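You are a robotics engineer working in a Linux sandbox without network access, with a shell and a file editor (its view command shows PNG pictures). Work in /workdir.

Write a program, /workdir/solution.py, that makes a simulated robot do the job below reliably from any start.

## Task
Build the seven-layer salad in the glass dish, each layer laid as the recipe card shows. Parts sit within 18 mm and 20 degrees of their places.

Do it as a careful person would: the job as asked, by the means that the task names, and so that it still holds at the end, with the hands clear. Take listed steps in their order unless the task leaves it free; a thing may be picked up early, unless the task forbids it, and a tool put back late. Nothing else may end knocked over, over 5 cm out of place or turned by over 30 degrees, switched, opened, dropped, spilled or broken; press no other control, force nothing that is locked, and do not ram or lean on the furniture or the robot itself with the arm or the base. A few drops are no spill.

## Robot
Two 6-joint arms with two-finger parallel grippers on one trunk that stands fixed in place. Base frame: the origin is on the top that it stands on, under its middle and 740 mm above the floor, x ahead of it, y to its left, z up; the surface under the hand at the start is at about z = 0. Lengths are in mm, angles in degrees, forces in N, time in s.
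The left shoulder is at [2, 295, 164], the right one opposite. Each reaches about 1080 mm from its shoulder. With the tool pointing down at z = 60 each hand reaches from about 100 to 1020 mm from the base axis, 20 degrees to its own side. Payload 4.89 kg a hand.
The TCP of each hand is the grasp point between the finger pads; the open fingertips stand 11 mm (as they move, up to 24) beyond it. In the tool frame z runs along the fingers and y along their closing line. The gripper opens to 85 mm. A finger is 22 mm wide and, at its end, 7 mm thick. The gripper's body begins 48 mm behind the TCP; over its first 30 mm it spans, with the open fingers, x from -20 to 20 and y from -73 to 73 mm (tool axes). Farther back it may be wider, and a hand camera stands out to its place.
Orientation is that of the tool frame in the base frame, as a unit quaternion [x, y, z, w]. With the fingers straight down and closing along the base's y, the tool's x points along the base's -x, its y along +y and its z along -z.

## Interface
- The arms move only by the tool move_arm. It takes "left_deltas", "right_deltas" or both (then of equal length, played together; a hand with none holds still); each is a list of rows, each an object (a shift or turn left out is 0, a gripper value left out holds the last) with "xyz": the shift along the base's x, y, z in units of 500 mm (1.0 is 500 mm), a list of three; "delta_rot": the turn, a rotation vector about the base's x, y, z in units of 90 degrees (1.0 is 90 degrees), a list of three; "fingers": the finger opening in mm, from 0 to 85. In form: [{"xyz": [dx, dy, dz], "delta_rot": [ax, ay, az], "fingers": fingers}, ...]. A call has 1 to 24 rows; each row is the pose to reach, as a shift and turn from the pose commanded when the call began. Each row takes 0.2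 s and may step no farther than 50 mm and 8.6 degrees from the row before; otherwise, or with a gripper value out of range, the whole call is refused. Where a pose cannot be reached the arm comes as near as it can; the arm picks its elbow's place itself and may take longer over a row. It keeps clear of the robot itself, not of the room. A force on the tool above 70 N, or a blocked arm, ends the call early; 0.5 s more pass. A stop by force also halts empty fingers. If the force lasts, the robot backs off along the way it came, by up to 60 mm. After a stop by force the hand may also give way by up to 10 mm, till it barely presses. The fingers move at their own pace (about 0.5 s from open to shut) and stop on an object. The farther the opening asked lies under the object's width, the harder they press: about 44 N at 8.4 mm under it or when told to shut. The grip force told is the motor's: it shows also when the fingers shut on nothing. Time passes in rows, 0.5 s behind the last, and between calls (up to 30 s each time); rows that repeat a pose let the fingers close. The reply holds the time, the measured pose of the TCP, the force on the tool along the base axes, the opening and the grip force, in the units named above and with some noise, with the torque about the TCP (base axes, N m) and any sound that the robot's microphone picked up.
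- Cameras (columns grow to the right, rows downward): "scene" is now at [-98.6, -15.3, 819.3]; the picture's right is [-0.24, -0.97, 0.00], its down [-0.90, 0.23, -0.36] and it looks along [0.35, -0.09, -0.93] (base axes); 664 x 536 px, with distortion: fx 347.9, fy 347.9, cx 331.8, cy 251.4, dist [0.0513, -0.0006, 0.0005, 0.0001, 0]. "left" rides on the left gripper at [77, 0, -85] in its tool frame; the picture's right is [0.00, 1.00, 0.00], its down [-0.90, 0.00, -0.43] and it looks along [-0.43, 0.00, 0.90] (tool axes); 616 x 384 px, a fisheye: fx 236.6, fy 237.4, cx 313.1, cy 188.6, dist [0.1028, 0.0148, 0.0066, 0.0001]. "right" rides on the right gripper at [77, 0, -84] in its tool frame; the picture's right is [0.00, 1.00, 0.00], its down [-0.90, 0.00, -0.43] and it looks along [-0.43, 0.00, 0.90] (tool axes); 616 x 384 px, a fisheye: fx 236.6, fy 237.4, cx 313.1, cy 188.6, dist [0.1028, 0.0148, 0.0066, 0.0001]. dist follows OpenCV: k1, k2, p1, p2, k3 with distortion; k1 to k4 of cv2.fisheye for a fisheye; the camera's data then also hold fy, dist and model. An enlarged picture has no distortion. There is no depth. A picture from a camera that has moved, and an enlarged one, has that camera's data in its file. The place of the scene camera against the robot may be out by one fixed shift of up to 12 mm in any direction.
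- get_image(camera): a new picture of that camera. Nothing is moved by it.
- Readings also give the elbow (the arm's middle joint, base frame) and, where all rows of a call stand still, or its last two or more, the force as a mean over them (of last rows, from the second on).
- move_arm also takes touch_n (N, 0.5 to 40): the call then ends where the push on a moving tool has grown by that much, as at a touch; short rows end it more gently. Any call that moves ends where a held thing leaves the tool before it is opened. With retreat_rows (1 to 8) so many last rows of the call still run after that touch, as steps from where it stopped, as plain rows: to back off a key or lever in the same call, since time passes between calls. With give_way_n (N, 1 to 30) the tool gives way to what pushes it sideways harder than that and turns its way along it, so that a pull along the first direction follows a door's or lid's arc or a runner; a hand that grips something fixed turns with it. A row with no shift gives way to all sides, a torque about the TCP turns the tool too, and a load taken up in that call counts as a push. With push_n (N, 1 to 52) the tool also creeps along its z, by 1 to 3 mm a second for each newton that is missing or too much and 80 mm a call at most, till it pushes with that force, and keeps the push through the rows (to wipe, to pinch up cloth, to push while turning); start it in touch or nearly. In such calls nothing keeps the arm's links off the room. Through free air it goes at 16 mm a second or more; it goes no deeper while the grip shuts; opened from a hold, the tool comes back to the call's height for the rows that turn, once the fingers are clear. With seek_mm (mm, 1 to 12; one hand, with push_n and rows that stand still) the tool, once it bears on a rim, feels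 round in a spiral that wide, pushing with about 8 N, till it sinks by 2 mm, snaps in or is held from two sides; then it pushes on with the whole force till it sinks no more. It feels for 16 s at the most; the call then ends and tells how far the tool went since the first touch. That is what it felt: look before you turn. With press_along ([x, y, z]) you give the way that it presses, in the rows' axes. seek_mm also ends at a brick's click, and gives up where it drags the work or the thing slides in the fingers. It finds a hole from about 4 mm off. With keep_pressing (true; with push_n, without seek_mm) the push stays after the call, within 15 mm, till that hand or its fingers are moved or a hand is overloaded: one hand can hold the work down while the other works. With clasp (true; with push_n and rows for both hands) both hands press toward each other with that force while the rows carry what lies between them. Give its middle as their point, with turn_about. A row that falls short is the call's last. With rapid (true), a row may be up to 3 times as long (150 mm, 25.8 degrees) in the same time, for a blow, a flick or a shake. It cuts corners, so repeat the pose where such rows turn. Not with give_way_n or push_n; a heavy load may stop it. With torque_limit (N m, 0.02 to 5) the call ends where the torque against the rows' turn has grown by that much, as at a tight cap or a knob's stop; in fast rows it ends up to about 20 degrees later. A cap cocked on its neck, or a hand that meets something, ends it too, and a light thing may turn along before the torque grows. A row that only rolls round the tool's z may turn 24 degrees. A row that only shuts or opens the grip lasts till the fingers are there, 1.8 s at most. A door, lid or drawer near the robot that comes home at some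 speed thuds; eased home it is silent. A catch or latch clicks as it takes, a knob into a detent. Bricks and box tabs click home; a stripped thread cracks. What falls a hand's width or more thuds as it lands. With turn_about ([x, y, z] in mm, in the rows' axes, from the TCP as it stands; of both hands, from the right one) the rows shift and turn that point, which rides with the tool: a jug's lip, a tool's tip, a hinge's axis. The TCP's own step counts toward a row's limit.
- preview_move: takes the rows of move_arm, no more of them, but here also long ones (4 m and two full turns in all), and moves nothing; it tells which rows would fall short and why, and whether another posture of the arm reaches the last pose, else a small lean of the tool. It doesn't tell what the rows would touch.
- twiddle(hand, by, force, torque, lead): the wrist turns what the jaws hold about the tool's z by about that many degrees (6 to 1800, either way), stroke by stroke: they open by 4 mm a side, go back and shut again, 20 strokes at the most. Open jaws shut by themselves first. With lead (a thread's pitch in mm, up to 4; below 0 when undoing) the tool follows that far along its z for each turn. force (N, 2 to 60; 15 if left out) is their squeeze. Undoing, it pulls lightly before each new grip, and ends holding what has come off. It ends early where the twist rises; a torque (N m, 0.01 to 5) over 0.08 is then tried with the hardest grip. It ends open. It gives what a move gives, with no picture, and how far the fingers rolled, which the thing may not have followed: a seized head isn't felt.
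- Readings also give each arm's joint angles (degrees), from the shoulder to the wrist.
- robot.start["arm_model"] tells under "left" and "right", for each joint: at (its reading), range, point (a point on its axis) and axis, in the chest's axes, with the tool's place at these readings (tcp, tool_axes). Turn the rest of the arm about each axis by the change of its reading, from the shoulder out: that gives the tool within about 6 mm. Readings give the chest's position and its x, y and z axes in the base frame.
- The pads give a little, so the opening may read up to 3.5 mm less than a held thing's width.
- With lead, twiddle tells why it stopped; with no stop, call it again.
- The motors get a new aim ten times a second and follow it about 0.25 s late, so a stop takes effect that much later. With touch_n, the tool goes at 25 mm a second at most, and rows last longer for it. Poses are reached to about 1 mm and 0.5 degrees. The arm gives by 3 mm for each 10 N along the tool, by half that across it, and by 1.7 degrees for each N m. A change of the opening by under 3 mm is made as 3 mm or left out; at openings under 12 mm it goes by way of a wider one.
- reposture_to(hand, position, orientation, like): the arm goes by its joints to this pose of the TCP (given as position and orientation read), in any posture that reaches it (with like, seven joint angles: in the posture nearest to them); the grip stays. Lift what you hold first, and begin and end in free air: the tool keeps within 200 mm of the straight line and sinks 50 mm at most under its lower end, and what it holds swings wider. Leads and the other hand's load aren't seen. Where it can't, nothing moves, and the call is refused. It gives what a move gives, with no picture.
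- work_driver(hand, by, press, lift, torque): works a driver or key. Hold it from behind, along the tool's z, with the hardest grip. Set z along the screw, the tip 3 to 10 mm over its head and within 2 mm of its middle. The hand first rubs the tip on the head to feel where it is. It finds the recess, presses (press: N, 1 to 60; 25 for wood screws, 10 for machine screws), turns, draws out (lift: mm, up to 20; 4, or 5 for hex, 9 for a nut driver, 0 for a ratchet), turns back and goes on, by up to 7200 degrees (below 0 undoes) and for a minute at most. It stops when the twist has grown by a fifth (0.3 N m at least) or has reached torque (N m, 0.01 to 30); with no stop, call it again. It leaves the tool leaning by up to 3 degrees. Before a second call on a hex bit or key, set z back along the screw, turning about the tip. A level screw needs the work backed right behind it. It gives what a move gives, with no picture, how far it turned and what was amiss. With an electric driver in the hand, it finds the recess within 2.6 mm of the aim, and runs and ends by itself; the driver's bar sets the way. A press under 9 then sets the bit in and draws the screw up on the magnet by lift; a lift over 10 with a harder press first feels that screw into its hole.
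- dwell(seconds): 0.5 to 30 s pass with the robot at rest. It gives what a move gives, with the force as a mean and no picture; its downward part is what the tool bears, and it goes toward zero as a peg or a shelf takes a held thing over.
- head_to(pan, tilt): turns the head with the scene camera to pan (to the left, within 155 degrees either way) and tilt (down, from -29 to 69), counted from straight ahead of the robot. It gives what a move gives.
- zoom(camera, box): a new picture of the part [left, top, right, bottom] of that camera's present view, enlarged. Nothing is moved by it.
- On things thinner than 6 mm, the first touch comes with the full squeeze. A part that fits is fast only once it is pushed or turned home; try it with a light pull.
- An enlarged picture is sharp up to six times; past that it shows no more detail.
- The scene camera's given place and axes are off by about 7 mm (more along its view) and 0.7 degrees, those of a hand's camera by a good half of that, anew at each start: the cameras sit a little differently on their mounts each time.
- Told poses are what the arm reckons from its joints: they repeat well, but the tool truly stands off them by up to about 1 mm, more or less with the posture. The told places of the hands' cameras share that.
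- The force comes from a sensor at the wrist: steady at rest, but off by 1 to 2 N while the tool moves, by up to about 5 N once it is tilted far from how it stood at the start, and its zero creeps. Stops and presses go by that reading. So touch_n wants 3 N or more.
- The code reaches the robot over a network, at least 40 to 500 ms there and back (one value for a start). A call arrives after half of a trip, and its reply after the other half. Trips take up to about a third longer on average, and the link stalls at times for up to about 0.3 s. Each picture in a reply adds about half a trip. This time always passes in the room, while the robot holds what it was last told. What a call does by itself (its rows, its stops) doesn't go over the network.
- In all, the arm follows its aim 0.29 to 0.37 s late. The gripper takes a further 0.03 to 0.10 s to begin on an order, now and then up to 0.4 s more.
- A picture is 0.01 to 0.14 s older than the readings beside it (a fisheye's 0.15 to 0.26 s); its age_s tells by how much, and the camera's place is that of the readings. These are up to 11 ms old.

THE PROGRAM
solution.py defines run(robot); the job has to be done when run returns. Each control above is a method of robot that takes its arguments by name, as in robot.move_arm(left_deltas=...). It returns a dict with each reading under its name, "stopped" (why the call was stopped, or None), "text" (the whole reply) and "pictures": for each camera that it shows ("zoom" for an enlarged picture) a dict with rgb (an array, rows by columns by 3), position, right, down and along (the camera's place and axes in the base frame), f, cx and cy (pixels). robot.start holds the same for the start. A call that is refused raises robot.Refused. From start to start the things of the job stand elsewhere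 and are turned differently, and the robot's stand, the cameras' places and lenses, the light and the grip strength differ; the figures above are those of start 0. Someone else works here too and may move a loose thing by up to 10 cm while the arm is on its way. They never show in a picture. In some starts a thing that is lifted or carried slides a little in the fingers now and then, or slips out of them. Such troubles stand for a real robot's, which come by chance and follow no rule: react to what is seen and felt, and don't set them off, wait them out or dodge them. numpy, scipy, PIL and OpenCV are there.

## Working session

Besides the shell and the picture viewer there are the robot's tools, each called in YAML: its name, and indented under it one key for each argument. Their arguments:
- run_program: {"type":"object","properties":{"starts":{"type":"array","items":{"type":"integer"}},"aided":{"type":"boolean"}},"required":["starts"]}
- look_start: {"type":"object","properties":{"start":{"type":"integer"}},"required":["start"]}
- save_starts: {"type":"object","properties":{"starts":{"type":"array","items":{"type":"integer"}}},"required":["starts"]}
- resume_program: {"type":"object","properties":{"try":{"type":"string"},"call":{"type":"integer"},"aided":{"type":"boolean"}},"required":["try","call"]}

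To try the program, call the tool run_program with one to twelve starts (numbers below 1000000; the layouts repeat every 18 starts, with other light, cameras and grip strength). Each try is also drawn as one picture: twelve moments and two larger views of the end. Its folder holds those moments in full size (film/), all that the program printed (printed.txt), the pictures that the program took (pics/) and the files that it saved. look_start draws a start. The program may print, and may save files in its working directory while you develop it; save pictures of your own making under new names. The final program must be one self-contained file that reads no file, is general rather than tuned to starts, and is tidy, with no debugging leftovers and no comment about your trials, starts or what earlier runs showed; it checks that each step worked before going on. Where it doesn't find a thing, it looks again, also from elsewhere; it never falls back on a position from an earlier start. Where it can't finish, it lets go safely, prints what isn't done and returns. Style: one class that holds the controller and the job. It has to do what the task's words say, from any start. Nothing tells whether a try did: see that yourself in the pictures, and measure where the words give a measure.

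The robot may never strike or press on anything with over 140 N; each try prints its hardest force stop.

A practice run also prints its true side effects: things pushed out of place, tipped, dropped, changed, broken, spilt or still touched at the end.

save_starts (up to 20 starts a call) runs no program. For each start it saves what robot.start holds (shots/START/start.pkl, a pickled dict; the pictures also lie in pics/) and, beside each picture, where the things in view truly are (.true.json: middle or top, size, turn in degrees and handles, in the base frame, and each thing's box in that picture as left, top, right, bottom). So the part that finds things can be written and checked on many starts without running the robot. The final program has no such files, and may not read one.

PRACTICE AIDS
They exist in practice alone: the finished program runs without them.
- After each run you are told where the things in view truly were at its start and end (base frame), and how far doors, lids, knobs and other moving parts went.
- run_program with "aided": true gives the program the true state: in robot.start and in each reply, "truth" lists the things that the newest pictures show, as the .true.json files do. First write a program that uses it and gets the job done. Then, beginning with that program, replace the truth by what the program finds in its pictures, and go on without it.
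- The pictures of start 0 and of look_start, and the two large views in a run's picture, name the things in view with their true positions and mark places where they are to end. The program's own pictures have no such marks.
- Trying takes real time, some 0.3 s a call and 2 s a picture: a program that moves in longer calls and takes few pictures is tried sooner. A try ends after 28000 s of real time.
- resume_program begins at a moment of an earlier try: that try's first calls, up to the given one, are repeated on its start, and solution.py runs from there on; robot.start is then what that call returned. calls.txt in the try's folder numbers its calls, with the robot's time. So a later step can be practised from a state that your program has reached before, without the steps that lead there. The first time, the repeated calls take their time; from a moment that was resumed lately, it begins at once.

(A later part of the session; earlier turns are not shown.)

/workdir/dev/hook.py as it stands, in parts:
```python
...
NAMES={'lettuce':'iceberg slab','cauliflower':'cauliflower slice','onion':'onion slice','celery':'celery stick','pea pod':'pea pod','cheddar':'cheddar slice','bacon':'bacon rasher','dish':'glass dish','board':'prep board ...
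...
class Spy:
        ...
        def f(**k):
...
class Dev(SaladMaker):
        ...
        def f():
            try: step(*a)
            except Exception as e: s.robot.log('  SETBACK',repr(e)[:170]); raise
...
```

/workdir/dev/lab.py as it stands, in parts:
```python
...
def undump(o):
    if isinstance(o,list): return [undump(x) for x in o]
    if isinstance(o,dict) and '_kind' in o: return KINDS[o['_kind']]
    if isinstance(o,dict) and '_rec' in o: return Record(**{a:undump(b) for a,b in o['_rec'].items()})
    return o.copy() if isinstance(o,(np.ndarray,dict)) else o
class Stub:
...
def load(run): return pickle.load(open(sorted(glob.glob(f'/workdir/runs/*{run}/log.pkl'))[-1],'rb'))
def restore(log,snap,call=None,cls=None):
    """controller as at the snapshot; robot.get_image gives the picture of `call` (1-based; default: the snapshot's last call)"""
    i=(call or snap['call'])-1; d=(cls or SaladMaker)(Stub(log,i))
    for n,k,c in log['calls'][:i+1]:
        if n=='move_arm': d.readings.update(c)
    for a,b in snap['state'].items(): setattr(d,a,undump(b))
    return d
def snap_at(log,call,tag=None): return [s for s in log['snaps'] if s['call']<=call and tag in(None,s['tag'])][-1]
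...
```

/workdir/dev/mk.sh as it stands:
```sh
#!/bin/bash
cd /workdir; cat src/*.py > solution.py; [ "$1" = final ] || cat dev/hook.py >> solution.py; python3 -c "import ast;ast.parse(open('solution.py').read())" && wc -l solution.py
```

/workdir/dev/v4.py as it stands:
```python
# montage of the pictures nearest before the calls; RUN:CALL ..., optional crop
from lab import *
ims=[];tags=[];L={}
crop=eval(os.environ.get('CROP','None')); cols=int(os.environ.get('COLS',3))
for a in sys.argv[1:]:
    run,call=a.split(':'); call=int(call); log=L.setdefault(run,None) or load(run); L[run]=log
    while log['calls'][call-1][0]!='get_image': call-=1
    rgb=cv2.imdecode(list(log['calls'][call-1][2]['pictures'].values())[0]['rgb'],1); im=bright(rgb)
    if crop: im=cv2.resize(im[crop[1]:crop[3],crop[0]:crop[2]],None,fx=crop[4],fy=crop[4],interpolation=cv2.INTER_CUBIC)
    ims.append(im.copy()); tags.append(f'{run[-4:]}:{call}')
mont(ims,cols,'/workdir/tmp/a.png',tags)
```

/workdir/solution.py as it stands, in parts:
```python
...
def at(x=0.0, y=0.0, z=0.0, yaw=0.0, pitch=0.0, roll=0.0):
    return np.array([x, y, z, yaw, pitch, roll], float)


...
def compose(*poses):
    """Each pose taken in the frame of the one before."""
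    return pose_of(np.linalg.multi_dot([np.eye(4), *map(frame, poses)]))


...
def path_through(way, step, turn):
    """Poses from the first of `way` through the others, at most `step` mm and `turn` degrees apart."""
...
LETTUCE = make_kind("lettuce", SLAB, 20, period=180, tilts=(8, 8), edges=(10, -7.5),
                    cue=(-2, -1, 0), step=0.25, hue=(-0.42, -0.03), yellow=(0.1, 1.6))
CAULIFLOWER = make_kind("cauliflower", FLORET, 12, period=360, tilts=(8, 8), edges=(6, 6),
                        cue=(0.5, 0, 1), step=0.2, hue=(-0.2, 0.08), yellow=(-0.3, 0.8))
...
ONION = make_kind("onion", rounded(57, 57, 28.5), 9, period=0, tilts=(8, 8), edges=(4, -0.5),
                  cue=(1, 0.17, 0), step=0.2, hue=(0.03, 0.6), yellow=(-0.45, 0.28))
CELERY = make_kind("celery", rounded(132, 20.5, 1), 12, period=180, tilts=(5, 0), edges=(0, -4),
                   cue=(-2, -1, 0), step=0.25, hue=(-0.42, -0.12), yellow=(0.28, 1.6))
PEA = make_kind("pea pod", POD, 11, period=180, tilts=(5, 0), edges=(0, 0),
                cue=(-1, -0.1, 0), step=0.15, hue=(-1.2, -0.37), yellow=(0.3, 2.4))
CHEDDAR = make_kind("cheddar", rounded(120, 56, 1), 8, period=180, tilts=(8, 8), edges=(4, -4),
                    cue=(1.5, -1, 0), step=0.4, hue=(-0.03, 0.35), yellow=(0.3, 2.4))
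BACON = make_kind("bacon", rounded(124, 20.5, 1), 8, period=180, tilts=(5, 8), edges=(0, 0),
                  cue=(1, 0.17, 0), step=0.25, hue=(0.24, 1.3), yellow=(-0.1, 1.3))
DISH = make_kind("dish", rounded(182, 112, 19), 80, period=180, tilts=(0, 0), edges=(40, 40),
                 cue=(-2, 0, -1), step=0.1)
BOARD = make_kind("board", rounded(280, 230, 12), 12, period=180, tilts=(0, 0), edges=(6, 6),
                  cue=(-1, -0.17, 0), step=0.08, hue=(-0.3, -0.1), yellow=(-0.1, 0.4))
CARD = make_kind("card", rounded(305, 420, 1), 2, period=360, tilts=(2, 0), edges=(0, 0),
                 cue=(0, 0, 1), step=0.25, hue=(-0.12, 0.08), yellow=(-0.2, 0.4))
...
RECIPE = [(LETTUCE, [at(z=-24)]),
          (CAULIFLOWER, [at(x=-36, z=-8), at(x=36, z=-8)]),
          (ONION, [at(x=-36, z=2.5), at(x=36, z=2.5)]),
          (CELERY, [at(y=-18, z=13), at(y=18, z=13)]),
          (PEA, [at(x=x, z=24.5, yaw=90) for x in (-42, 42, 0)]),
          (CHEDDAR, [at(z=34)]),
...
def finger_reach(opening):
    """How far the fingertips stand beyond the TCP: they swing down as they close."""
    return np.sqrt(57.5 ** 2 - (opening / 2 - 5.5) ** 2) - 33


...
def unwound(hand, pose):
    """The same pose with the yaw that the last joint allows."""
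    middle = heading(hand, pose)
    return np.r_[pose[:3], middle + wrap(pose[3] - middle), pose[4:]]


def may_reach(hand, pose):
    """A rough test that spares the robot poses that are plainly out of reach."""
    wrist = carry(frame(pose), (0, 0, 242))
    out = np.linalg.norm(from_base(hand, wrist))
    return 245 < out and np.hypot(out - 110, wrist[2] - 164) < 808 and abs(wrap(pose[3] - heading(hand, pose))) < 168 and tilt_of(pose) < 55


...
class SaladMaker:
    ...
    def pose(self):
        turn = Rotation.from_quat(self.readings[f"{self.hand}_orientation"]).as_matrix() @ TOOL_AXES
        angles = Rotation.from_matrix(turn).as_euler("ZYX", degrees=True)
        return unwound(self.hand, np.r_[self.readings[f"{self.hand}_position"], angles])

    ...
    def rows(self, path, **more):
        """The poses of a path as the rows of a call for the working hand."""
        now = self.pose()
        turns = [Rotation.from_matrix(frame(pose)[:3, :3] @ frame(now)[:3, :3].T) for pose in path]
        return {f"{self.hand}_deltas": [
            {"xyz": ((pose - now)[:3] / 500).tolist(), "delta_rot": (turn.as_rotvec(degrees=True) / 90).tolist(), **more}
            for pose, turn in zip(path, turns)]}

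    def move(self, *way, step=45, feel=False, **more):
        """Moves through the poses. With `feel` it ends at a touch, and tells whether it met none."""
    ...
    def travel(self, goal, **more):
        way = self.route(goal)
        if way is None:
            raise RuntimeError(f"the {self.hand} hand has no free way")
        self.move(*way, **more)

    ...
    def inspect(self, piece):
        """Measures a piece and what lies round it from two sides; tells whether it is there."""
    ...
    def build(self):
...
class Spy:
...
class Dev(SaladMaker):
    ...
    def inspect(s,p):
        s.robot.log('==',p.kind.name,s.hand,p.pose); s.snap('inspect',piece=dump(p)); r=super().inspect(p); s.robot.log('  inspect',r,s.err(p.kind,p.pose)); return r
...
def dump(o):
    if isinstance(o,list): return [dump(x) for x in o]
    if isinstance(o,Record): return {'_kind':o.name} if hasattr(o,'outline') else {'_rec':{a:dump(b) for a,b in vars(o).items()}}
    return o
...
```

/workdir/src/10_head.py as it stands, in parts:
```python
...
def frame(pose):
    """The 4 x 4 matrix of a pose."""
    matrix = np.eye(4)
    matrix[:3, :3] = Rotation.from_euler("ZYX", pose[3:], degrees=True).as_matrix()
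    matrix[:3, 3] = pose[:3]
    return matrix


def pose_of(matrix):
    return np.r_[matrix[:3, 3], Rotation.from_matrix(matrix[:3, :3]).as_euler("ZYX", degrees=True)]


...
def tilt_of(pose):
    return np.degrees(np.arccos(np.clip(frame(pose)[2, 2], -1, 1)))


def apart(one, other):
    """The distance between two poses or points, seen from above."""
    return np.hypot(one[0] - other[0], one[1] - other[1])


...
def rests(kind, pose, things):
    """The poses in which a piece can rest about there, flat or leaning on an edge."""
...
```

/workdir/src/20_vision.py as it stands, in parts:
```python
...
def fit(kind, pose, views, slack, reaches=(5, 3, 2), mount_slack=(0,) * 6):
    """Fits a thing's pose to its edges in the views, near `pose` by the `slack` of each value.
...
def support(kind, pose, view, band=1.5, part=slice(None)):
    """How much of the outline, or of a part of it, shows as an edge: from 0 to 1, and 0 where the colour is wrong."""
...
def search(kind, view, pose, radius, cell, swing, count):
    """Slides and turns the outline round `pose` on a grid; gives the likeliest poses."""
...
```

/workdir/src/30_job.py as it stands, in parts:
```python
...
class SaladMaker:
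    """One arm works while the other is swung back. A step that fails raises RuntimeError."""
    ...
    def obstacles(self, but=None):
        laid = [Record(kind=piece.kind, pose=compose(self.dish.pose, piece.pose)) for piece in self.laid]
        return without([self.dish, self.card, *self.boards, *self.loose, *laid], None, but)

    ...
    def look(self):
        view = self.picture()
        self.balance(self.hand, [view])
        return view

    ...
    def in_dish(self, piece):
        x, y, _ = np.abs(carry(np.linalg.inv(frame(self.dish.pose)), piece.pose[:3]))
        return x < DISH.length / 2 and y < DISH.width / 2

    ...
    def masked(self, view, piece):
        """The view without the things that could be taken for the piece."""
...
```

View /workdir/tmp/a.png

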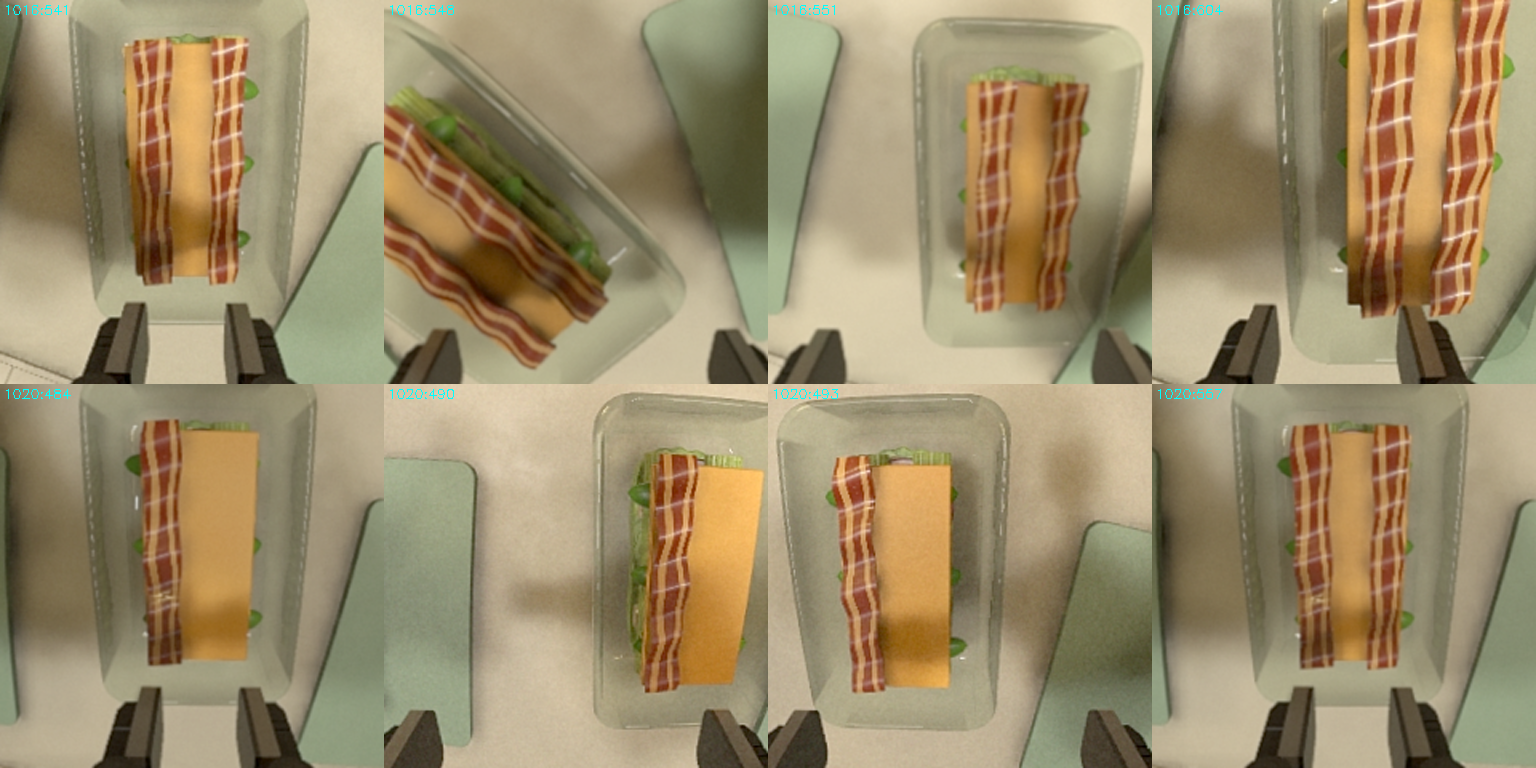

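```bash
cd /workdir && cat > dev/tr.sh <<'EOF'
#!/bin/bash
# tr.sh RUN FROM TO : trace lines between calls
awk -v a=$2 -v b=$3 '$1>=a && $1<=b' /workdir/runs/*$1/trace.txt | grep -v "${SKIP:-preview\|dish True\|held}" | sed 's/\.0\([], ]\)/\1/g; s/\. / /g; s/  */ /g; s/RuntimeError//; s/; the commanded.*//' | cut -c1-${W:-150}
EOF
chmod +x dev/tr.sh; dev/tr.sh 015_start1021 24 200 | head -42; echo ...; dev/tr.sh 015_start1021 400 560 | head -50
```

```text
 24 41 calib left [-1.1 1.8 -4.3 0 0.3 0.1] shift [14.2 1.8] white [ 11.3 -27.6 0 ] at [345.2 -66.1 40 -87.8 0 0 ] ERR [-0.8 -0.1 0 ] yaw 0.2 tilt 0/0
 24 41 == lettuce left [412.2 310.4 19 9.3 -0 1.2]
 30 47 inspect True at [415 312.9 24.8 9 0.8 -7.6] ERR [-0 -0.1 2.8] yaw -0 tilt 8/0
 31 47 plan [414.8 315.7 45.9 9 0.8 -7.6] hold [ -0 0 -21.3 -0 0 -0 ] open 77 0.1s
 35 58 MOVED iceberg slab [415, 313, 22] 9 0 -> [416, 309, 22] 9 1 tcp [414.8 315.8 45.5] -> [415.3 315.9 48.2]
 36 58 fingers 48.2-> 49.7 4.5 [-0.6, 1.8, 7.4] z 48.2
 38 60 SETBACK ('the lettuce slipped out')
 55 84 calib right [ 4.5 -1.9 -1.6 0.1 -0.1 0 ] shift [14.2 1.8] white [ 5.1 -23.6 0 ] at [345.2 -66.4 40 -88.3 0 0 ] ERR [-0.8 -0.4 0 ] yaw -0.3 tilt
 55 84 == lettuce right [415.4 312.3 22 8.6 0 0 ]
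 61 89 inspect True at [416.9 305.9 24.4 8.8 1.3 0.2] ERR [ 0.9 -2.1 2.4] yaw -0.2 tilt 1/0
 62 89 plan [ 417.4 305.9 45.7 -171.2 -1.3 -0.2] hold [ 0 -0 -21.3 180 0 0 ] open 77 0.1s
 67 97 fingers 48.2-> 55.2 28.7 [-0.6, -0.6, 3.2] z 47.1
 80 112 fingers 62.2-> 62.4 0.1 [0, 0.3, 0.2] z 59.3
 85 117 laid [ 1.2 -0.3 -0.3] ERR [-0.8 0.3 -0 ] yaw -0.5 tilt 0/0
 85 117 == cauliflower right [285 122.7 15 9.6 -0.3 -1.4]
 91 122 inspect True at [284.3 123.9 18 9.4 0 -0 ] ERR [-0.7 -1.1 0 ] yaw 0.4 tilt 0/0
 92 122 plan [284.3 123.9 34.7 -80.6 0 0 ] hold [ 0 -0 -16.7 90 0 0 ] open 80 0.1s
 97 133 fingers 50.9-> 56.9 20.8 [-0.2, 0.6, 3] z 36.2
 103 135 SETBACK ('the cauliflower cannot be brought to the dish')
 108 145 fingers 64.9-> 65.5 0.2 [-0.1, 0.5, 0.3] z 35.0
 110 148 == cauliflower right [403 115.1 15 75 -0.4 0.1]
 116 151 inspect True at [402.9 114.3 18 74.5 0 -0 ] ERR [-1.1 -1.7 0 ] yaw 0.5 tilt 0/0
 152 151 SETBACK ('the right hand has no free grip on the cauliflower')
 156 167 == cauliflower left [402.9 114.3 18 74.5 0 -0 ]
 162 172 inspect True at [403.4 115.1 18 74.5 0 -0 ] ERR [-0.6 -0.9 0 ] yaw 0.5 tilt 0/0
 184 172 plan [403.4 115.1 34.7 -15.5 0 0 ] hold [ 0 -0 -16.7 90 0 0 ] open 80 0.6s
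 189 183 fingers 50.9-> 56.9 21.7 [-0.2, -0.2, 1.1] z 35.4
...
 401 420 inspect True at [ 258.2 -366.5 17.5 -52.2 0 -0 ] ERR [-0.8 0.5 -0.5] yaw -0.2 tilt 0/0
 402 420 plan [ 258.2 -366.5 38.5 -52.2 0 0 ] hold [ 0 0 -21 0 0 0.] open 35 0.2s
 407 428 fingers 6.0-> 14.9 31.4 [0.4, -0.9, -0.2] z 38.9
 420 442 fingers 20.0-> 19.9 0 [0.5, -1.2, 0] z 86.1
 425 446 laid [-44.6 -1.9 89.6] ERR [-0.3 0.2 0.5] yaw 0.7 tilt 0/0
 425 446 laid [43.4 -0.3 89.9] ERR [0.5 0.4 0.5] yaw -0 tilt 0/0
 429 456 == pea pod right [ 279.6 -523 5.5 5.1 0 -0 ]
 435 461 inspect True at [ 281.8 -522.7 5.5 4.9 0 -0 ] ERR [ 0.8 0.3 -0.5] yaw -0.1 tilt 0/180
 436 461 plan [ 295.8 -521.5 26.5 4.9 0 0 ] hold [-14 0 -21 0 0 0.] open 27 0.2s
 440 468 move: stopped in row 6 (right hand): the force on the tool changed by as much as was asked
 442 470 fingers 6.0-> 7.9 5.5 [-0.9, 1.9, 5.8] z 33.6
 444 472 SETBACK ('the pea pod slipped out')
 445 474 == pea pod right [ 281.8 -522.5 5.5 5.3 0 0 ]
 451 477 inspect True at [ 281.8 -522.6 5.5 5.2 0 -0 ] ERR [ 0.8 1.4 -0.5] yaw 0.2 tilt 0/180
 452 477 plan [ 295.7 -521.3 26.5 5.2 0 0 ] hold [-14 -0 -21 0 0 0.] open 27 0.2s
 456 484 move: stopped in row 6 (right hand): the force on the tool changed by as much as was asked
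 456 484 SETBACK ('a finger met something beside the pea pod')
 457 486 == pea pod right [ 281.8 -522.6 5.5 5.2 0 -0 ]
 463 489 inspect True at [ 282.7 -522.6 5.5 6 0 -0 ] ERR [ 1.7 1.4 -0.5] yaw 1 tilt 0/180
 476 489 plan [ 283.1 -522.5 28.5 6 12 0 ] hold [ 4.4 -0 -22.5 0 -12 0 ] open 27 0.5s
 480 497 move: stopped in row 6 (right hand): the force on the tool changed by as much as was asked
 482 500 fingers 6.0-> 12 21.7 [-1.6, 2.3, 7] z 34.1
 484 502 SETBACK ('the pea pod slipped out')
 485 504 == pea pod right [ 284.2 -522 5.5 6 0 0 ]
 491 507 inspect True at [ 283.2 -521.3 5.5 5.8 0 -0 ] ERR [ 1.2 0.7 -0.5] yaw 0.8 tilt 0/180
 516 507 plan [ 283.6 -521.3 28.5 5.8 12 0 ] hold [ 4.4 0 -22.5 0 -12 -0 ] open 27 0.9s
 520 516 move: stopped in row 6 (right hand): the force on the tool changed by as much as was asked
 521 519 MOVED pea pod [282, -522, 6] -85 180 -> [282, -526, 7] -85 142 tcp [ 283.4 -521.3 32.5] -> [ 284.1 -522.4 36.3]
 522 519 fingers 6.0-> 6.7 18.4 [-2.1, 2, 12.7] z 36.3
 522 521 MOVED pea pod [282, -526, 7] -85 142 -> [282, -520, 6] -85 180 tcp [ 284.1 -522.4 36.3] -> [ 285 -523.2 39 ]
 523 521 fingers 27.0-> 26.9 0.1 [-0.1, 1.5, 0.3] z 39.0
 523 521 SETBACK ('the fingers missed the pea pod')
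 524 523 == pea pod right [ 283.2 -521.3 5.5 5.8 0 -0 ]
 530 526 inspect True at [ 282.8 -519.6 5.5 5.3 0 -0 ] ERR [ 0.8 0.4 -0.5] yaw 0.3 tilt 0/180
 531 526 plan [ 283.2 -519.5 28.5 5.3 12 0 ] hold [ 4.4 0 -22.5 0 -12 0 ] open 21 0.3s
 535 533 move: stopped in row 6 (right hand): the force on the tool changed by as much as was asked
 537 535 fingers 6.0-> 11.5 19.1 [-1.7, 2.7, 6.8] z 34.0
 539 537 SETBACK ('the pea pod slipped out')
 540 539 == pea pod right [ 283.6 -519.3 5.5 5.4 0 0 ]
 546 542 inspect True at [ 284.9 -521.3 5.5 5.1 0 -0 ] ERR [ 2.9 0.7 -0.5] yaw 0.1 tilt 0/180
```

```bash
cd /workdir/dev && cat > q.py <<'EOF'
from lab import *
log=load('015_start1021')
for call in (31,436,531):
    sn=snap_at(log,call,'plan'); d=restore(log,sn)
    print(call,[b.pose for b in d.boards],[(t['centre'],t['yaw'],t.get('size')) for t in d.robot.truth if 'board' in t['name']])
log=load('015_start1023'); sn=[s for s in log['snaps'] if s['tag']=='plan'][-1]; d=restore(log,sn); print(sn['call'],[b.pose for b in d.boards],undump(sn['piece']).pose)
EOF
python3 q.py; COLS=3 python3 v4.py 015_start1021:27 015_start1021:30 015_start1021:435 015_start1021:439 015_start1021:534 015_start1023:330
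```

```text
31 [array([314.2, 193.8,   6. , -84.5,   0. ,   0. ]), array([ 321.3, -357.2,    6. ,  -89.4,    0. ,    0. ])] [([314.0, 193.0, 6.0], -84.0, [280.0, 230.0, 12.0])]
436 [array([314.1, 194. ,   6. , -84.4,   0. ,   0. ]), array([ 319.9, -358.7,    6. ,  -89.9,    0. ,    0. ])] [([319.0, -360.0, 6.0], -90.0, [280.0, 230.0, 12.0])]
531 [array([314.1, 194. ,   6. , -84.4,   0. ,   0. ]), array([ 319.8, -358.4,    6. ,  -89.9,    0. ,    0. ])] [([319.0, -360.0, 6.0], -90.0, [280.0, 230.0, 12.0])]
362 [array([ 277.7, -316.9,    6. ,  -83.7,    0. ,    0. ]), array([266.1, 191.7,   6. , -90.1,   0. ,   0. ])] [229.9 347.4   6.    1.3   0.   -0. ]
```

View /workdir/tmp/a.png

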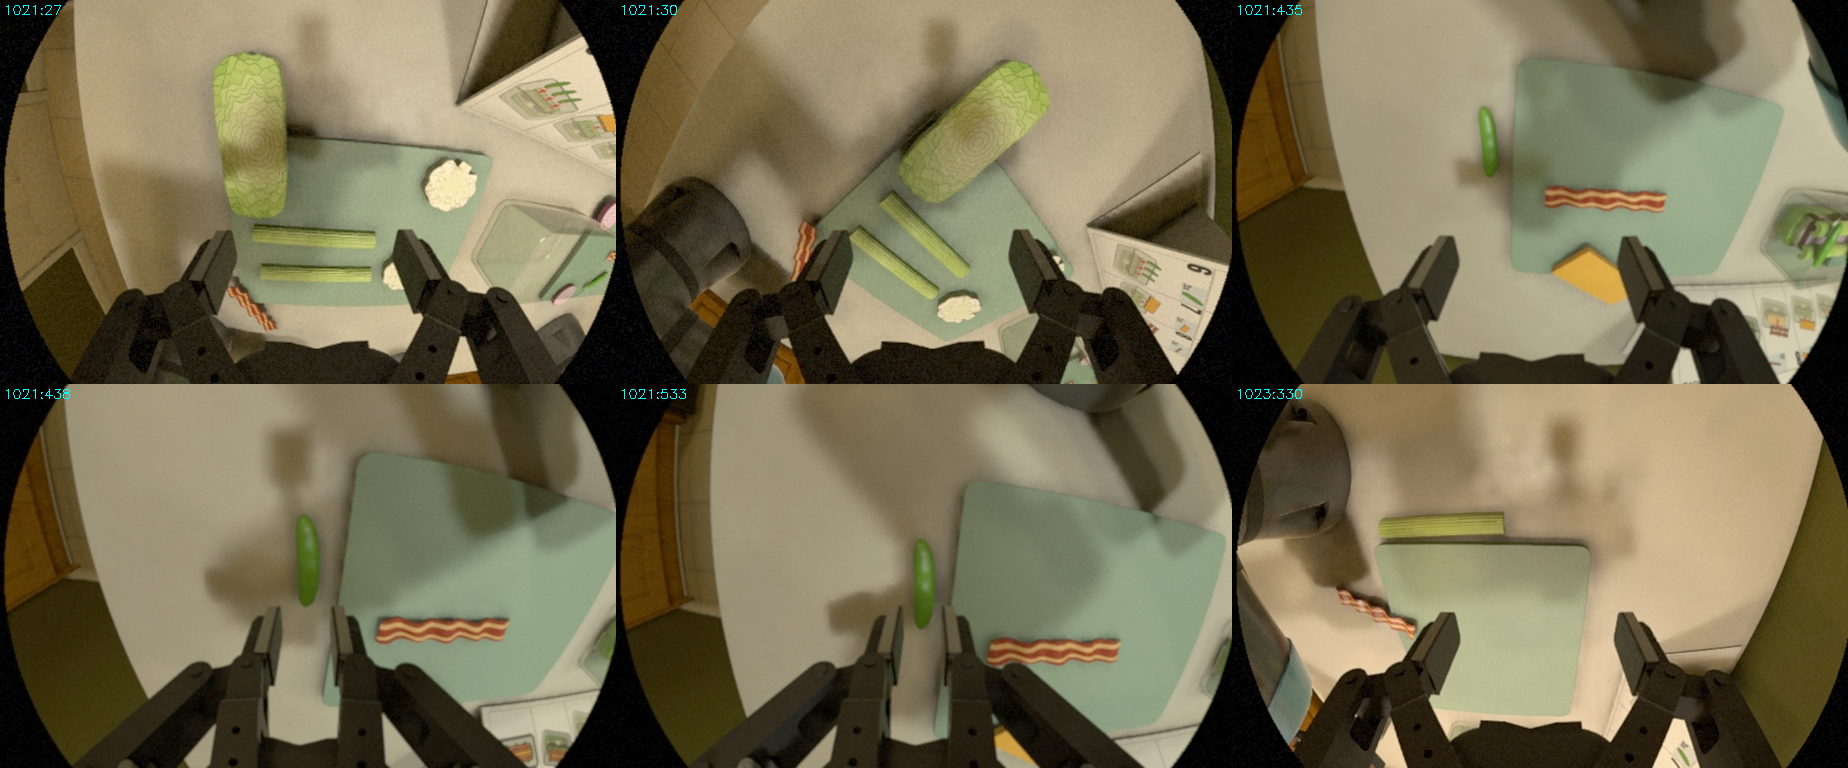

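```bash
cd /workdir && SKIP="dish True\|held" W=120 dev/tr.sh 015_start1023 205 245 | head -12; sed -n '228,232p' runs/015_start1023/calls.txt | cut -c1-150; wc -l runs/015_start1023/calls.txt; ls dev
```

```text
 207 303 fingers 61.8-> 62.1 0.2 [0.6, -0.3, 0.8] z 60.6
 212 308 laid [-35.9 -0.1 -0.3] ERR [ 0.7 -0.3 -0.5] yaw 0 tilt 0/0
 212 308 laid [35.7 0.4 0.1] ERR [ 0.2 -0 -0.5] yaw 0 tilt 0/0
 216 321 == celery right [224.2 236.1 15 -89.2 1.7 0 ]
 222 328 inspect True at [219.7 233.1 18 -89.2 0 -0 ] ERR [0.7 0.1 0 ] yaw -0.2 tilt 0/0
 223 328 plan [219.7 233.1 39.4 90.8 0 0 ] hold [ 0 0 -21.4 -180 0 0 ] open 33 0.2s
 228 338 fingers 11.5-> 18.3 26.8 [-0.2, 0, 2.3] z 40.1
 241 356 fingers 25.5-> 25.2 0.1 [0.1, 0.1, 0] z 75.4
228 338.5 s move_arm
229 340.0 s move_arm
230 341.8 s move_arm
231 342.0 s get_image
232 342.7 s preview_move
365 runs/015_start1023/calls.txt
base.py
collect.py
data.py
e_colour.py
e_held.py
e_held2.py
e_held3.py
e_inspect.py
e_inspect2.py
e_model.py
e_plan.py
e_slide.py
ev.sh
hook.py
lab.py
mk.sh
mont.py
q.py
replay.py
stats.py
t1.py
t2.py
tr.sh
v1.py
v2.py
v3.py
v4.py
vt.py
x_squeeze.py
```

```bash
cd /workdir && W=120 dev/tr.sh 015_start1023 242 275 | head -12; cat dev/x_squeeze.py | head -30; cat dev/replay.py | head -20
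```

```text
 246 361 laid [ 0.8 -17.9 -0.3] ERR [ 0.2 -0.1 0 ] yaw -0.4 tilt 0/0
 246 361 == celery right [233.2 345.8 15 0.1 -1.7 0 ]
 252 368 inspect True at [230.2 347.6 6 1.5 0 -0 ] ERR [ 0.2 -0.4 0 ] yaw 0.5 tilt 0/0
 252 368 SETBACK ('the right hand has no free grip on the celery')
 252 368 == celery right [230.2 347.6 6 1.5 0 -0 ]
 258 375 inspect True at [229.8 347.6 6 1.6 0 -0 ] ERR [-0.2 -0.4 0 ] yaw 0.6 tilt 0/0
 258 375 SETBACK ('the right hand has no free grip on the celery')
 258 375 == celery right [229.8 347.6 6 1.6 0 -0 ]
 264 381 inspect True at [229.7 347.7 6 1.6 0 -0 ] ERR [-0.3 -0.3 0 ] yaw 0.6 tilt 0/0
 264 381 SETBACK ('the right hand has no free grip on the celery')
 264 381 == celery right [229.7 347.7 6 1.6 0 -0 ]
 270 388 inspect True at [229.9 347.6 6 1.6 0 -0 ] ERR [-0.1 -0.4 0 ] yaw 0.6 tilt 0/0

def run(robot):
    spy=Spy(robot); d=spy.d=Dev(spy); spy.inhand=None; d.snaps=[]
    x=[t for t in robot.start['truth'] if t['name']=='glass dish'][0]['centre'][0]
    mode=int(np.argmin(np.abs(np.array([174,292,295,259])-x)))
    seq={CHEDDAR.name:[[62,59,56,53,50],[62,59,56,53,50,47,44],[62,59,56,53,50,47,44,41,38,35],[51]][mode],
         BACON.name:[[26,23,20,17],[26,23,20,17,14],[26,23,20,17,14,11,8,5],[11.5]][mode]}
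    d.clear_table(); d.survey(); print('mode',mode)
    for kind,slots in RECIPE[-2:]:
        hand,p=min(product(SIDES,[p for p in d.loose if p.kind is kind]),key=lambda c:d.hand_cost(*c)+20*tilt_of(c[1].pose)+20*abs(c[1].pose[2]-16))
        d.use(hand); d.inspect(p); g,way=d.plan(p,slots[0]); d.move(*way,fingers=float(g.opening)); d.move(g.taken+at(z=0.7),step=5,feel=True)
        out=[]
        for o in seq[kind.name]:
            d.set_fingers(o); r=robot.dwell(seconds=0.5); out.append(f"{o}:{d.opening()}/{r[hand+'_width']}/{r[hand+'_finger_force']}")
        print(kind.name,*out); v=d.look()
        try:
            d.move(d.pose()+at(z=15),step=8); d.move(d.pose()+at(z=90),step=30); d.look(); P=d.pose(); d.move(P+at(y=100,yaw=40),P); d.look()
            print('  carried',d.opening(),d.readings[hand+'_finger_force'],d.readings[hand+'_contact_force'],[(t['centre'],t['tilt']) for t in spy.truth if t['name']==NAMES[kind.name]])
        except RuntimeError as e: print(e)
        d.move(g.taken+at(z=2),step=5,feel=True); d.set_fingers(g.opening); d.move(d.pose()+at(z=100)); d.look()
    d.park()
import sys,pickle,glob,cv2,numpy as np
class End(Exception): pass
class Replay:
    Refused=ValueError
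    def __init__(s,run):
        d=pickle.load(open(glob.glob(f'/workdir/runs/*{run}/log.pkl')[-1],'rb')); s.start=d['start']; s.calls=d['calls']; s.i=0
    def __getattr__(s,n):
        def f(**k):
            if s.i>=len(s.calls) or s.calls[s.i][0]!=n: raise End(f'replay ends at {s.i}: {n}')
            c=dict(s.calls[s.i][2]); s.i+=1
            c['pictures']={a:{**p,'rgb':cv2.imdecode(p['rgb'],1)} for a,p in c['pictures'].items()}; return c
        return f
if __name__=='__main__':
    import os; os.chdir('/workdir/tmp'); exec(open('/workdir/solution.py').read()); run(Replay(sys.argv[1])); print(open('trace.txt').read())
```

```bash
cd /workdir && cat > dev/rs.py <<'EOF'
# rs.py RUN CALL [script] : builds solution.py that resumes from the snapshot at or before CALL
from lab import *
import base64
log=load(sys.argv[1]); sn=snap_at(log,int(sys.argv[2])); d=restore(log,sn)
rd={k:v for k,v in d.readings.items() if k.startswith(('left_','right_'))}
blob=base64.b64encode(pickle.dumps((sn['state'],rd))).decode()
body=open(sys.argv[3]).read() if len(sys.argv)>3 else 'def test(d,robot):\n    d.clear_table=lambda:None; d.build()\n'
os.system('/workdir/dev/mk.sh')
open('/workdir/solution.py','a').write(f'''
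import base64
KINDS={{k.name:k for k in (LETTUCE,CAULIFLOWER,ONION,CELERY,PEA,CHEDDAR,BACON,DISH,BOARD,CARD)}}
def undump(o):
    if isinstance(o,list): return [undump(x) for x in o]
    if isinstance(o,dict) and '_kind' in o: return KINDS[o['_kind']]
    if isinstance(o,dict) and '_rec' in o: return Record(**{{a:undump(b) for a,b in o['_rec'].items()}})
    return o
{body}
def run(robot):
    spy=Spy(robot); d=spy.d=Dev(spy); spy.inhand=None; d.snaps=[]
    state,rd=pickle.loads(base64.b64decode("{blob}")); d.readings.update(rd)
    for a,b in state.items(): setattr(d,a,undump(b))
    for p in d.laid: p.slot=next(s for k,S in RECIPE for s in S if k is p.kind and np.allclose(s,p.slot))
    try: test(d,spy)
    except Exception: spy.log(traceback.format_exc()); print(traceback.format_exc()[-900:])
    finally:
        pickle.dump(dict(calls=spy.calls,snaps=d.snaps,start={{**{{k:v for k,v in robot.start.items() if k!='pictures'}},**rd}}),open('log.pkl','wb')); open('trace.txt','w').write('\\n'.join(spy.lines)+'\\n')
''')
print('resume at call',sn['call'],sn['tag'])
EOF
cat > dev/x_drag.py <<'EOF'
def test(d,robot):
    p=[p for p in d.loose if p.kind is CELERY][0]
    def show(tag):
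        t=min([t for t in robot.truth if t['name']=='celery stick'],key=lambda t:t['centre'][2]); print(tag,d.pose()[:3],d.readings[d.hand+'_contact_force'],t['centre'],t['yaw'],t['tilt'])
    for op,push in ((8,4),(0,7),(12,10)):
        d.inspect(p)
        top=unwound(d.hand,compose(p.pose,at(z=6+finger_reach(op))))
        if not may_reach(d.hand,top): top=compose(top,at(yaw=180))
        d.travel(top+at(z=30),fingers=float(op)); d.move(top+at(z=6),step=6,feel=True); d.move(top+at(z=-5),step=1.5,feel=True); show('touch')
        now=d.pose(); r=robot.move_arm(**d.rows([now]*3+path_through([now,now+at(y=12)],2,5)+[now+at(y=12)]*2),push_n=push); d.readings.update(r); show(f'dragged {op} {push} {r["stopped"]}')
        d.move(d.pose()+at(z=40),step=10); show('up')
EOF
cd dev && python3 rs.py 015_start1023 252 x_drag.py
```

```text
1199 solution.py
resume at call 252 inspect
```

resume_program:
  try: "015_start1023"
  call: 252
  aided: true

```text
start 1023: the program ran to its end; ended at 425 s after 37 calls; force stops 0; side effects: none; picture: runs/016_start1023/film.png
truly, at the start (base frame, mm): glass dish middle [260.0, -48.0, 40.0], turned 0.0 degrees; iceberg slab middle [388.0, 312.0, 21.0], turned -12.0 degrees; cauliflower slice middle [301.0, 83.0, 18.0], turned 48.0 degrees; cauliflower slice middle [391.0, 192.0, 15.0], turned -129.0 degrees; onion slice middle [338.0, -193.0, 17.0], turned -116.0 degrees; onion slice middle [245.0, -239.0, 17.0], turned 9.0 degrees; celery stick middle [230.0, 348.0, 6.0], turned 1.0 degrees; celery stick middle [219.0, 233.0, 18.0], turned -89.0 degrees; pea pod middle [202.0, -310.0, 18.0], turned -90.0 degrees; pea pod middle [208.0, -364.0, 18.0], turned -82.0 degrees; pea pod middle [204.0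, -429.0, 18.0], turned -50.0 degrees; cheddar slice middle [361.0, -353.0, 16.0], turned -85.0 degrees; bacon rasher middle [292.0, -429.0, 16.0], turned 104.0 degrees; bacon rasher middle [124.0, 245.0, 12.0], turned -18.0 degrees; recipe card middle [547.0, -31.0, 133.0], turned -89.0 degrees; prep board middle [276.0, -317.0, 6.0], turned -84.0 degrees
truly, at the end (base frame, mm): glass dish middle [260.0, -48.0, 40.0], turned 0.0 degrees; iceberg slab middle [260.0, -48.0, 16.0], turned 0.0 degrees; cauliflower slice middle [224.0, -48.0, 32.0], turned -2.0 degrees; cauliflower slice middle [296.0, -48.0, 32.0], turned 1.0 degrees; onion slice middle [224.0, -48.0, 42.0], turned -116.0 degrees; onion slice middle [296.0, -48.0, 43.0], turned 9.0 degrees; celery stick middle [230.0, 383.0, 6.0], turned 1.0 degrees; celery stick middle [260.0, -66.0, 53.0], turned 0.0 degrees; pea pod middle [202.0, -310.0, 18.0], turned -90.0 degrees; pea pod middle [208.0, -364.0, 18.0], turned -82.0 degrees; pea pod middle [204.0, -429.0, 18.0], turned -50.0 degrees; cheddar slice middle [361.0, -353.0, 16.0], turned -85.0 degrees; bacon rasher middle [292.0, -429.0, 16.0], turned 104.0 degrees; bacon rasher middle [124.0, 245.0, 12.0], turned -18.0 degrees; prep board middle [265.0, 191.0, 6.0], turned -90.0 degrees
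touch [229.3 347.8  34.1] [0.1, -0.1, 1.1] [230.0, 348.0, 6.0] 1.0 0
dragged 8 4 None [229.5 359.8  33.8] [-0.1, -1.7, 3.9] [230.0, 360.0, 6.0] 1.0 0
up [229.4 359.7  71.1] [0.5, -0.1, -0.6] [230.0, 360.0, 6.0] 1.0 0
touch [231.6 359.4  35.2] [0.0, 0.4, 0.8] [230.0, 360.0, 6.0] 1.0 0
dragged 0 7 None [232.  371.4  34.9] [1.9, -2.0, 5.8] [231.0, 372.0, 6.0] 1.0 0
up [231.6 371.2  71.5] [0.2, 0.1, -0.4] [230.0, 372.0, 6.0] 1.0 0
touch [230.6 371.9  33.1] [0.2, -0.5, 2.6] [230.0, 372.0, 6.0] 1.0 0
dragged 12 10 None [230.7 382.9  32.4] [0.4, -3.1, 9.9] [230.0, 383.0, 6.0] 1.0 0
up [230.3 382.6  67. ] [-0.1, 0.2, -0.2] [230.0, 383.0, 6.0] 1.0 0
```

```bash
cd /workdir && cat > dev/pv.py <<'EOF'
from lab import *
log=load(sys.argv[1]); a,b=map(int,sys.argv[2:4]); rd=dict(log['start'])
for i,(n,k,c) in enumerate(log['calls'],1):
    if n=='move_arm': rd.update(c)
    if n=='preview_move' and a<=i<=b:
        h=list(k)[0][:-7]; d=SaladMaker(Stub(log,0)); d.readings=rd; d.hand=h; now=d.pose(); P=[]
        for r in k[h+'_deltas']:
            M=frame(now); M[:3,:3]=Rotation.from_rotvec(np.array(r['delta_rot'])*90,degrees=True).as_matrix()@M[:3,:3]; M[:3,3]+=np.array(r['xyz'])*500; P.append(unwound(h,pose_of(M))[:4].round().astype(int).tolist())
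        t=c['text']; import re; m=re.search(r'short: row ([\d, ]+)\(row (\d+): ([^)]*)',t)
        print(i,h,'from',now[:4].round(), 'OK' if not m else f"rows {m[1]} at {P[int(m[2])-1]} {m[3][:70]}", 'end',P[-1])
EOF
cd dev; python3 pv.py 015_start1021 92 103;  python3 pv.py 015_start1021 117 122; python3 pv.py 015_start1021 163 168;  python3 pv.py 015_start1021 184 184; W=170 ./tr.sh 015_start1021 189 260 | head -14
```

```text
92 right from [300. 177. 136.   9.] OK end [343, -30, 58, 182]
101 right from [284. 124. 135. -80.] rows 4, 5, 6  at [332, 0, 129, 129] joint 6 at its end (1 is at the shoulder end [343, -30, 58, 182]
102 right from [284. 124. 135. -80.] rows 5, 6, 7, 8  at [332, 0, 150, 129] joint 6 at its end (1 is at the shoulder end [343, -30, 58, 182]
103 right from [284. 124. 135. -80.] rows 6, 7, 8, 9, 10  at [280, 0, 230, 129] joint 6 at its end (1 is at the shoulder end [343, -30, 58, 182]
117 right from [ 348.  104.  135. -106.] rows 7, 8  at [343, -30, 128, 92] joint 6 at its end (1 is at the shoulder end [343, -30, 59, 92]
118 right from [ 348.  104.  135. -106.] rows 9, 10  at [343, -30, 128, 92] joint 6 at its end (1 is at the shoulder end [343, -30, 59, 92]
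119 right from [ 348.  104.  135. -106.] rows 10, 11  at [343, -30, 128, 92] joint 6 at its end (1 is at the shoulder end [343, -30, 59, 92]
120 right from [ 348.  104.  135. -106.] rows 3, 4, 5, 6  at [403, 114, 81, 74] joint 6 at its end (1 is at the shoulder end [343, -30, 59, -88]
121 right from [ 348.  104.  135. -106.] rows 4, 5, 6, 7, 8  at [403, 114, 150, 74] joint 6 at its end (1 is at the shoulder end [343, -30, 59, -88]
122 right from [ 348.  104.  135. -106.] rows 5, 6, 7, 8, 9, 10  at [280, 0, 230, 74] joint 6 at its end (1 is at the shoulder end [343, -30, 59, -88]
163 left from [ 349.  104.  134. -106.] rows 7, 8  at [343, -30, 128, 92] joint 6 at its end (1 is at the shoulder end [343, -30, 59, 92]
164 left from [ 349.  104.  134. -106.] rows 9, 10  at [343, -30, 128, 92] joint 6 at its end (1 is at the shoulder end [343, -30, 59, 92]
165 left from [ 349.  104.  134. -106.] rows 10, 11  at [343, -30, 128, 92] joint 6 at its end (1 is at the shoulder end [343, -30, 59, 92]
166 left from [ 349.  104.  134. -106.] rows 3, 4, 5, 6  at [403, 115, 81, 74] joint 6 at its end (1 is at the shoulder end [343, -30, 59, -88]
167 left from [ 349.  104.  134. -106.] rows 4, 5, 6, 7, 8  at [403, 115, 150, 74] joint 6 at its end (1 is at the shoulder end [343, -30, 59, -88]
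168 left from [ 349.  104.  134. -106.] rows 5, 6, 7, 8, 9, 10  at [280, 0, 230, 74] joint 6 at its end (1 is at the shoulder end [343, -30, 59, -88]
184 left from [ 349.  104.  134. -106.] OK end [343, -30, 58, -178]
 189 183 fingers 50.9-> 56.9 21.7 [-0.2, -0.2, 1.1] z 35.4
 202 200 fingers 64.9-> 65.5 0.1 [0.5, 0, -0.2] z 58.5
 207 204 laid [-36.5 1.5 2.5] ERR [-0.9 0.5 0 ] yaw 1.4 tilt 0/0
 207 204 == cauliflower left [283.7 123.7 18 9.7 0 0 ]
 213 208 inspect True at [282.8 124 18 10.3 0 -0 ] ERR [-1.2 -0 0 ] yaw 0.3 tilt 0/0
 214 208 plan [282.8 124 34.7 -79.7 0 0 ] hold [ -0 0 -16.7 90 0 0 ] open 80 0.1s
 219 219 fingers 50.9-> 56.9 21.8 [-0.6, 0.2, 3.5] z 35.1
 232 234 fingers 64.9-> 65.5 0 [0.5, -0.4, -0.9] z 58.0
 237 238 laid [-36.6 1.5 2.4] ERR [-0.6 0.5 0 ] yaw 1.2 tilt 0/0
 237 238 laid [35.8 -0.6 0.4] ERR [-0.5 0.1 0 ] yaw 0.2 tilt 0/0
 237 238 == onion left [ 230.2 -276.9 13.5 0 -2 1.9]
 243 243 inspect True at [ 224.4 -276.3 16.5 0 0 -0 ] ERR [-0.6 -0.3 -0.5] yaw -0 tilt 0/0
 244 243 plan [ 224.4 -276.3 33.9 180 0 0 ] hold [ -0 -0 -17.4 0 0 0 ] open 77 0.3s
 249 251 fingers 47.8-> 52.1 13.2 [0.1, 0, 0.8] z 34.4
```

```bash
cd /workdir/dev && cat e_inspect.py && cat > q.py <<'EOF'
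from lab import *
log=load('015_start1021')
for calls in ((27,30),(58,61)):
    sn=snap_at(log,calls[1],'plan') if False else [s for s in log['snaps'] if s['tag']=='plan' and s['call']==calls[1]][0]
    views=[restore(log,sn,c).look() for c in calls]; d=restore(log,sn); p=undump(sn['piece']); k=p.kind
    lower=[t for t in d.obstacles() if t.kind.width>100 and t is not d.card]
    print('free',p.pose,[round(support(k,p.pose,v,1.0),2) for v in views])
    for r in list(rests(k,p.pose,lower))+[at(415,313,22,9)]:
        q=fit(k,r,views,k.slack*(1,1,0,1,0,0)); print(' rest',q,[round(support(k,q,v,1.0),2) for v in views])
EOF
python3 q.py
```

```text
from lab import *
class Off(Dev):
    def look_at(s,*a,**k):
        r=s.robot
        while True:
            r.i+=1; n,_,c=r.log_['calls'][r.i]
            if n=='move_arm': s.readings.update(c)
            if n=='get_image': r.truth=c.get('truth') or []; return s.look()
    def snap(s,*a,**k): pass
for run in sys.argv[1:]:
    log=load(run)
    for sn in log['snaps']:
        if sn['tag']!='inspect': continue
        d=restore(log,sn,cls=Off); d.robot.log_=log; p=undump(sn['piece']); p=min(d.loose,key=lambda q:apart(q.pose,p.pose)); t0=time.time()
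        try: r=SaladMaker.inspect(d,p)
        except Exception as e: r=repr(e)[:60]
        print(run[-4:],sn['call'],p.kind.name[:5],d.hand[0],r,d.err(p.kind,p.pose),f'{time.time()-t0:.1f}s')
free [415.  312.9  24.8   9.    0.8  -7.6] [0.81, 0.76]
 rest [415.1 312.5  22.    9.2   0.   -0. ] [0.55, 0.37]
 rest [415.1 312.6  22.    9.3   0.    0. ] [0.56, 0.34]
free [416.9 305.9  24.4   8.8   1.3   0.2] [0.78, 0.57]
 rest [416.7 306.   22.    8.9   0.   -0. ] [0.54, 0.35]
 rest [416.3 306.3  22.    8.5   0.    0. ] [0.48, 0.36]
```

```bash
cd /workdir/dev && cat > e_rest.py <<'EOF'
from lab import *
import multiprocessing as mp
class Off(Dev):
    def look_at(s,*a,**k):
        r=s.robot
        while True:
            r.i+=1; n,_,c=r.log_['calls'][r.i]
            if n=='move_arm': s.readings.update(c)
            if n=='get_image': r.truth=c.get('truth') or []; v=s.look(); s.vs.append(v); return v
    def snap(s,*a,**k): pass
def one(run):
    log=load(run); out=[]; seen=[]
    for sn in log['snaps']:
        if sn['tag']!='inspect': continue
        d=restore(log,sn,cls=Off); d.vs=[]; d.robot.log_=log; p=undump(sn['piece']); p=min(d.loose,key=lambda q:apart(q.pose,p.pose)); k=p.kind
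        if sum(apart(p.pose,q)<5 for q in seen)>1: continue
        seen.append(p.pose.copy())
        try:
            if not SaladMaker.inspect(d,p): continue
        except Exception as e: continue
        views=[d.masked(v,p) for v in d.vs]; T=[t for t in d.robot.truth if t['name']==NAMES[k.name]]
        if not T: continue
        t=min(T,key=lambda t:apart(t['centre'],p.pose))
        pose=fit(k,p.pose,views,k.slack*[1,1,1,1,2,2],(8,5,3,2,1.5))
        lower=[x for x in d.obstacles(but=p) if x.kind.width>100 and x is not d.card or x.pose[2]<pose[2]-6]
        poses=[fit(k,r,views,k.slack*(1,1,0,1,0,0)) for r in rests(k,pose,lower)]+[pose]
        tt=t['tilt'] if t['tilt']<90 else 180-t['tilt']
        out.append((run[-4:],sn['call'],k.name,d.in_dish(p),tt,[(q[2]-t['centre'][2],tilt_of(q)-tt,*[np.mean([support(k,q,v,b) for v in views]) for b in (1,1.5,2.2)]) for q in poses]))
    return out
with mp.Pool(2) as P: R=sum(P.map(one,sys.argv[1:],1),[])
pickle.dump(R,open('/workdir/tmp/rest.pkl','wb'))
EOF
time python3 e_rest.py $(ls ../runs | grep "^01[135]") && cat > q.py <<'EOF'
import pickle,numpy as np
np.set_printoptions(precision=2,suppress=True,linewidth=200)
R=pickle.load(open('/workdir/tmp/rest.pkl','rb')); print(len(R))
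for run,call,n,ind,tt,c in R:
    c=np.array(c); b=c[:-1][np.argmax(c[:-1,2])]; f=c[-1]
    if abs(b[0])>1.2 or abs(b[1])>4 or f[2]-b[2]>0.15: print(run,call,n[:4],'D'*ind,tt,'rest',b,'free',f, 'others',[tuple(x[:3].round(2).tolist()) for x in c[:-1] if abs(x[1]-b[1])>3][:2])
for n in sorted({r[2] for r in R}): f=np.array([r[5][-1] for r in R if r[2]==n and not r[3]]); print(n,len(f),'free dz',f[:,0].mean().round(1),f[:,0].std().round(1),'tilt',f[:,1].mean().round(1))
EOF
python3 q.py
```

```text
254
real	1m57.438s
user	3m45.488s
sys	0m0.795s
Traceback (most recent call last):
  File "/workdir/dev/q.py", line 6, in <module>
    if abs(b[0])>1.2 or abs(b[1])>4 or f[2]-b[2]>0.15: print(run,call,n[:4],'D'*ind,tt,'rest',b,'free',f, 'others',[tuple(x[:3].round(2).tolist()) for x in c[:-1] if abs(x[1]-b[1])>3][:2])
                                                                            ~~~^~~~
TypeError: can't multiply sequence by non-int of type 'numpy.bool'
```

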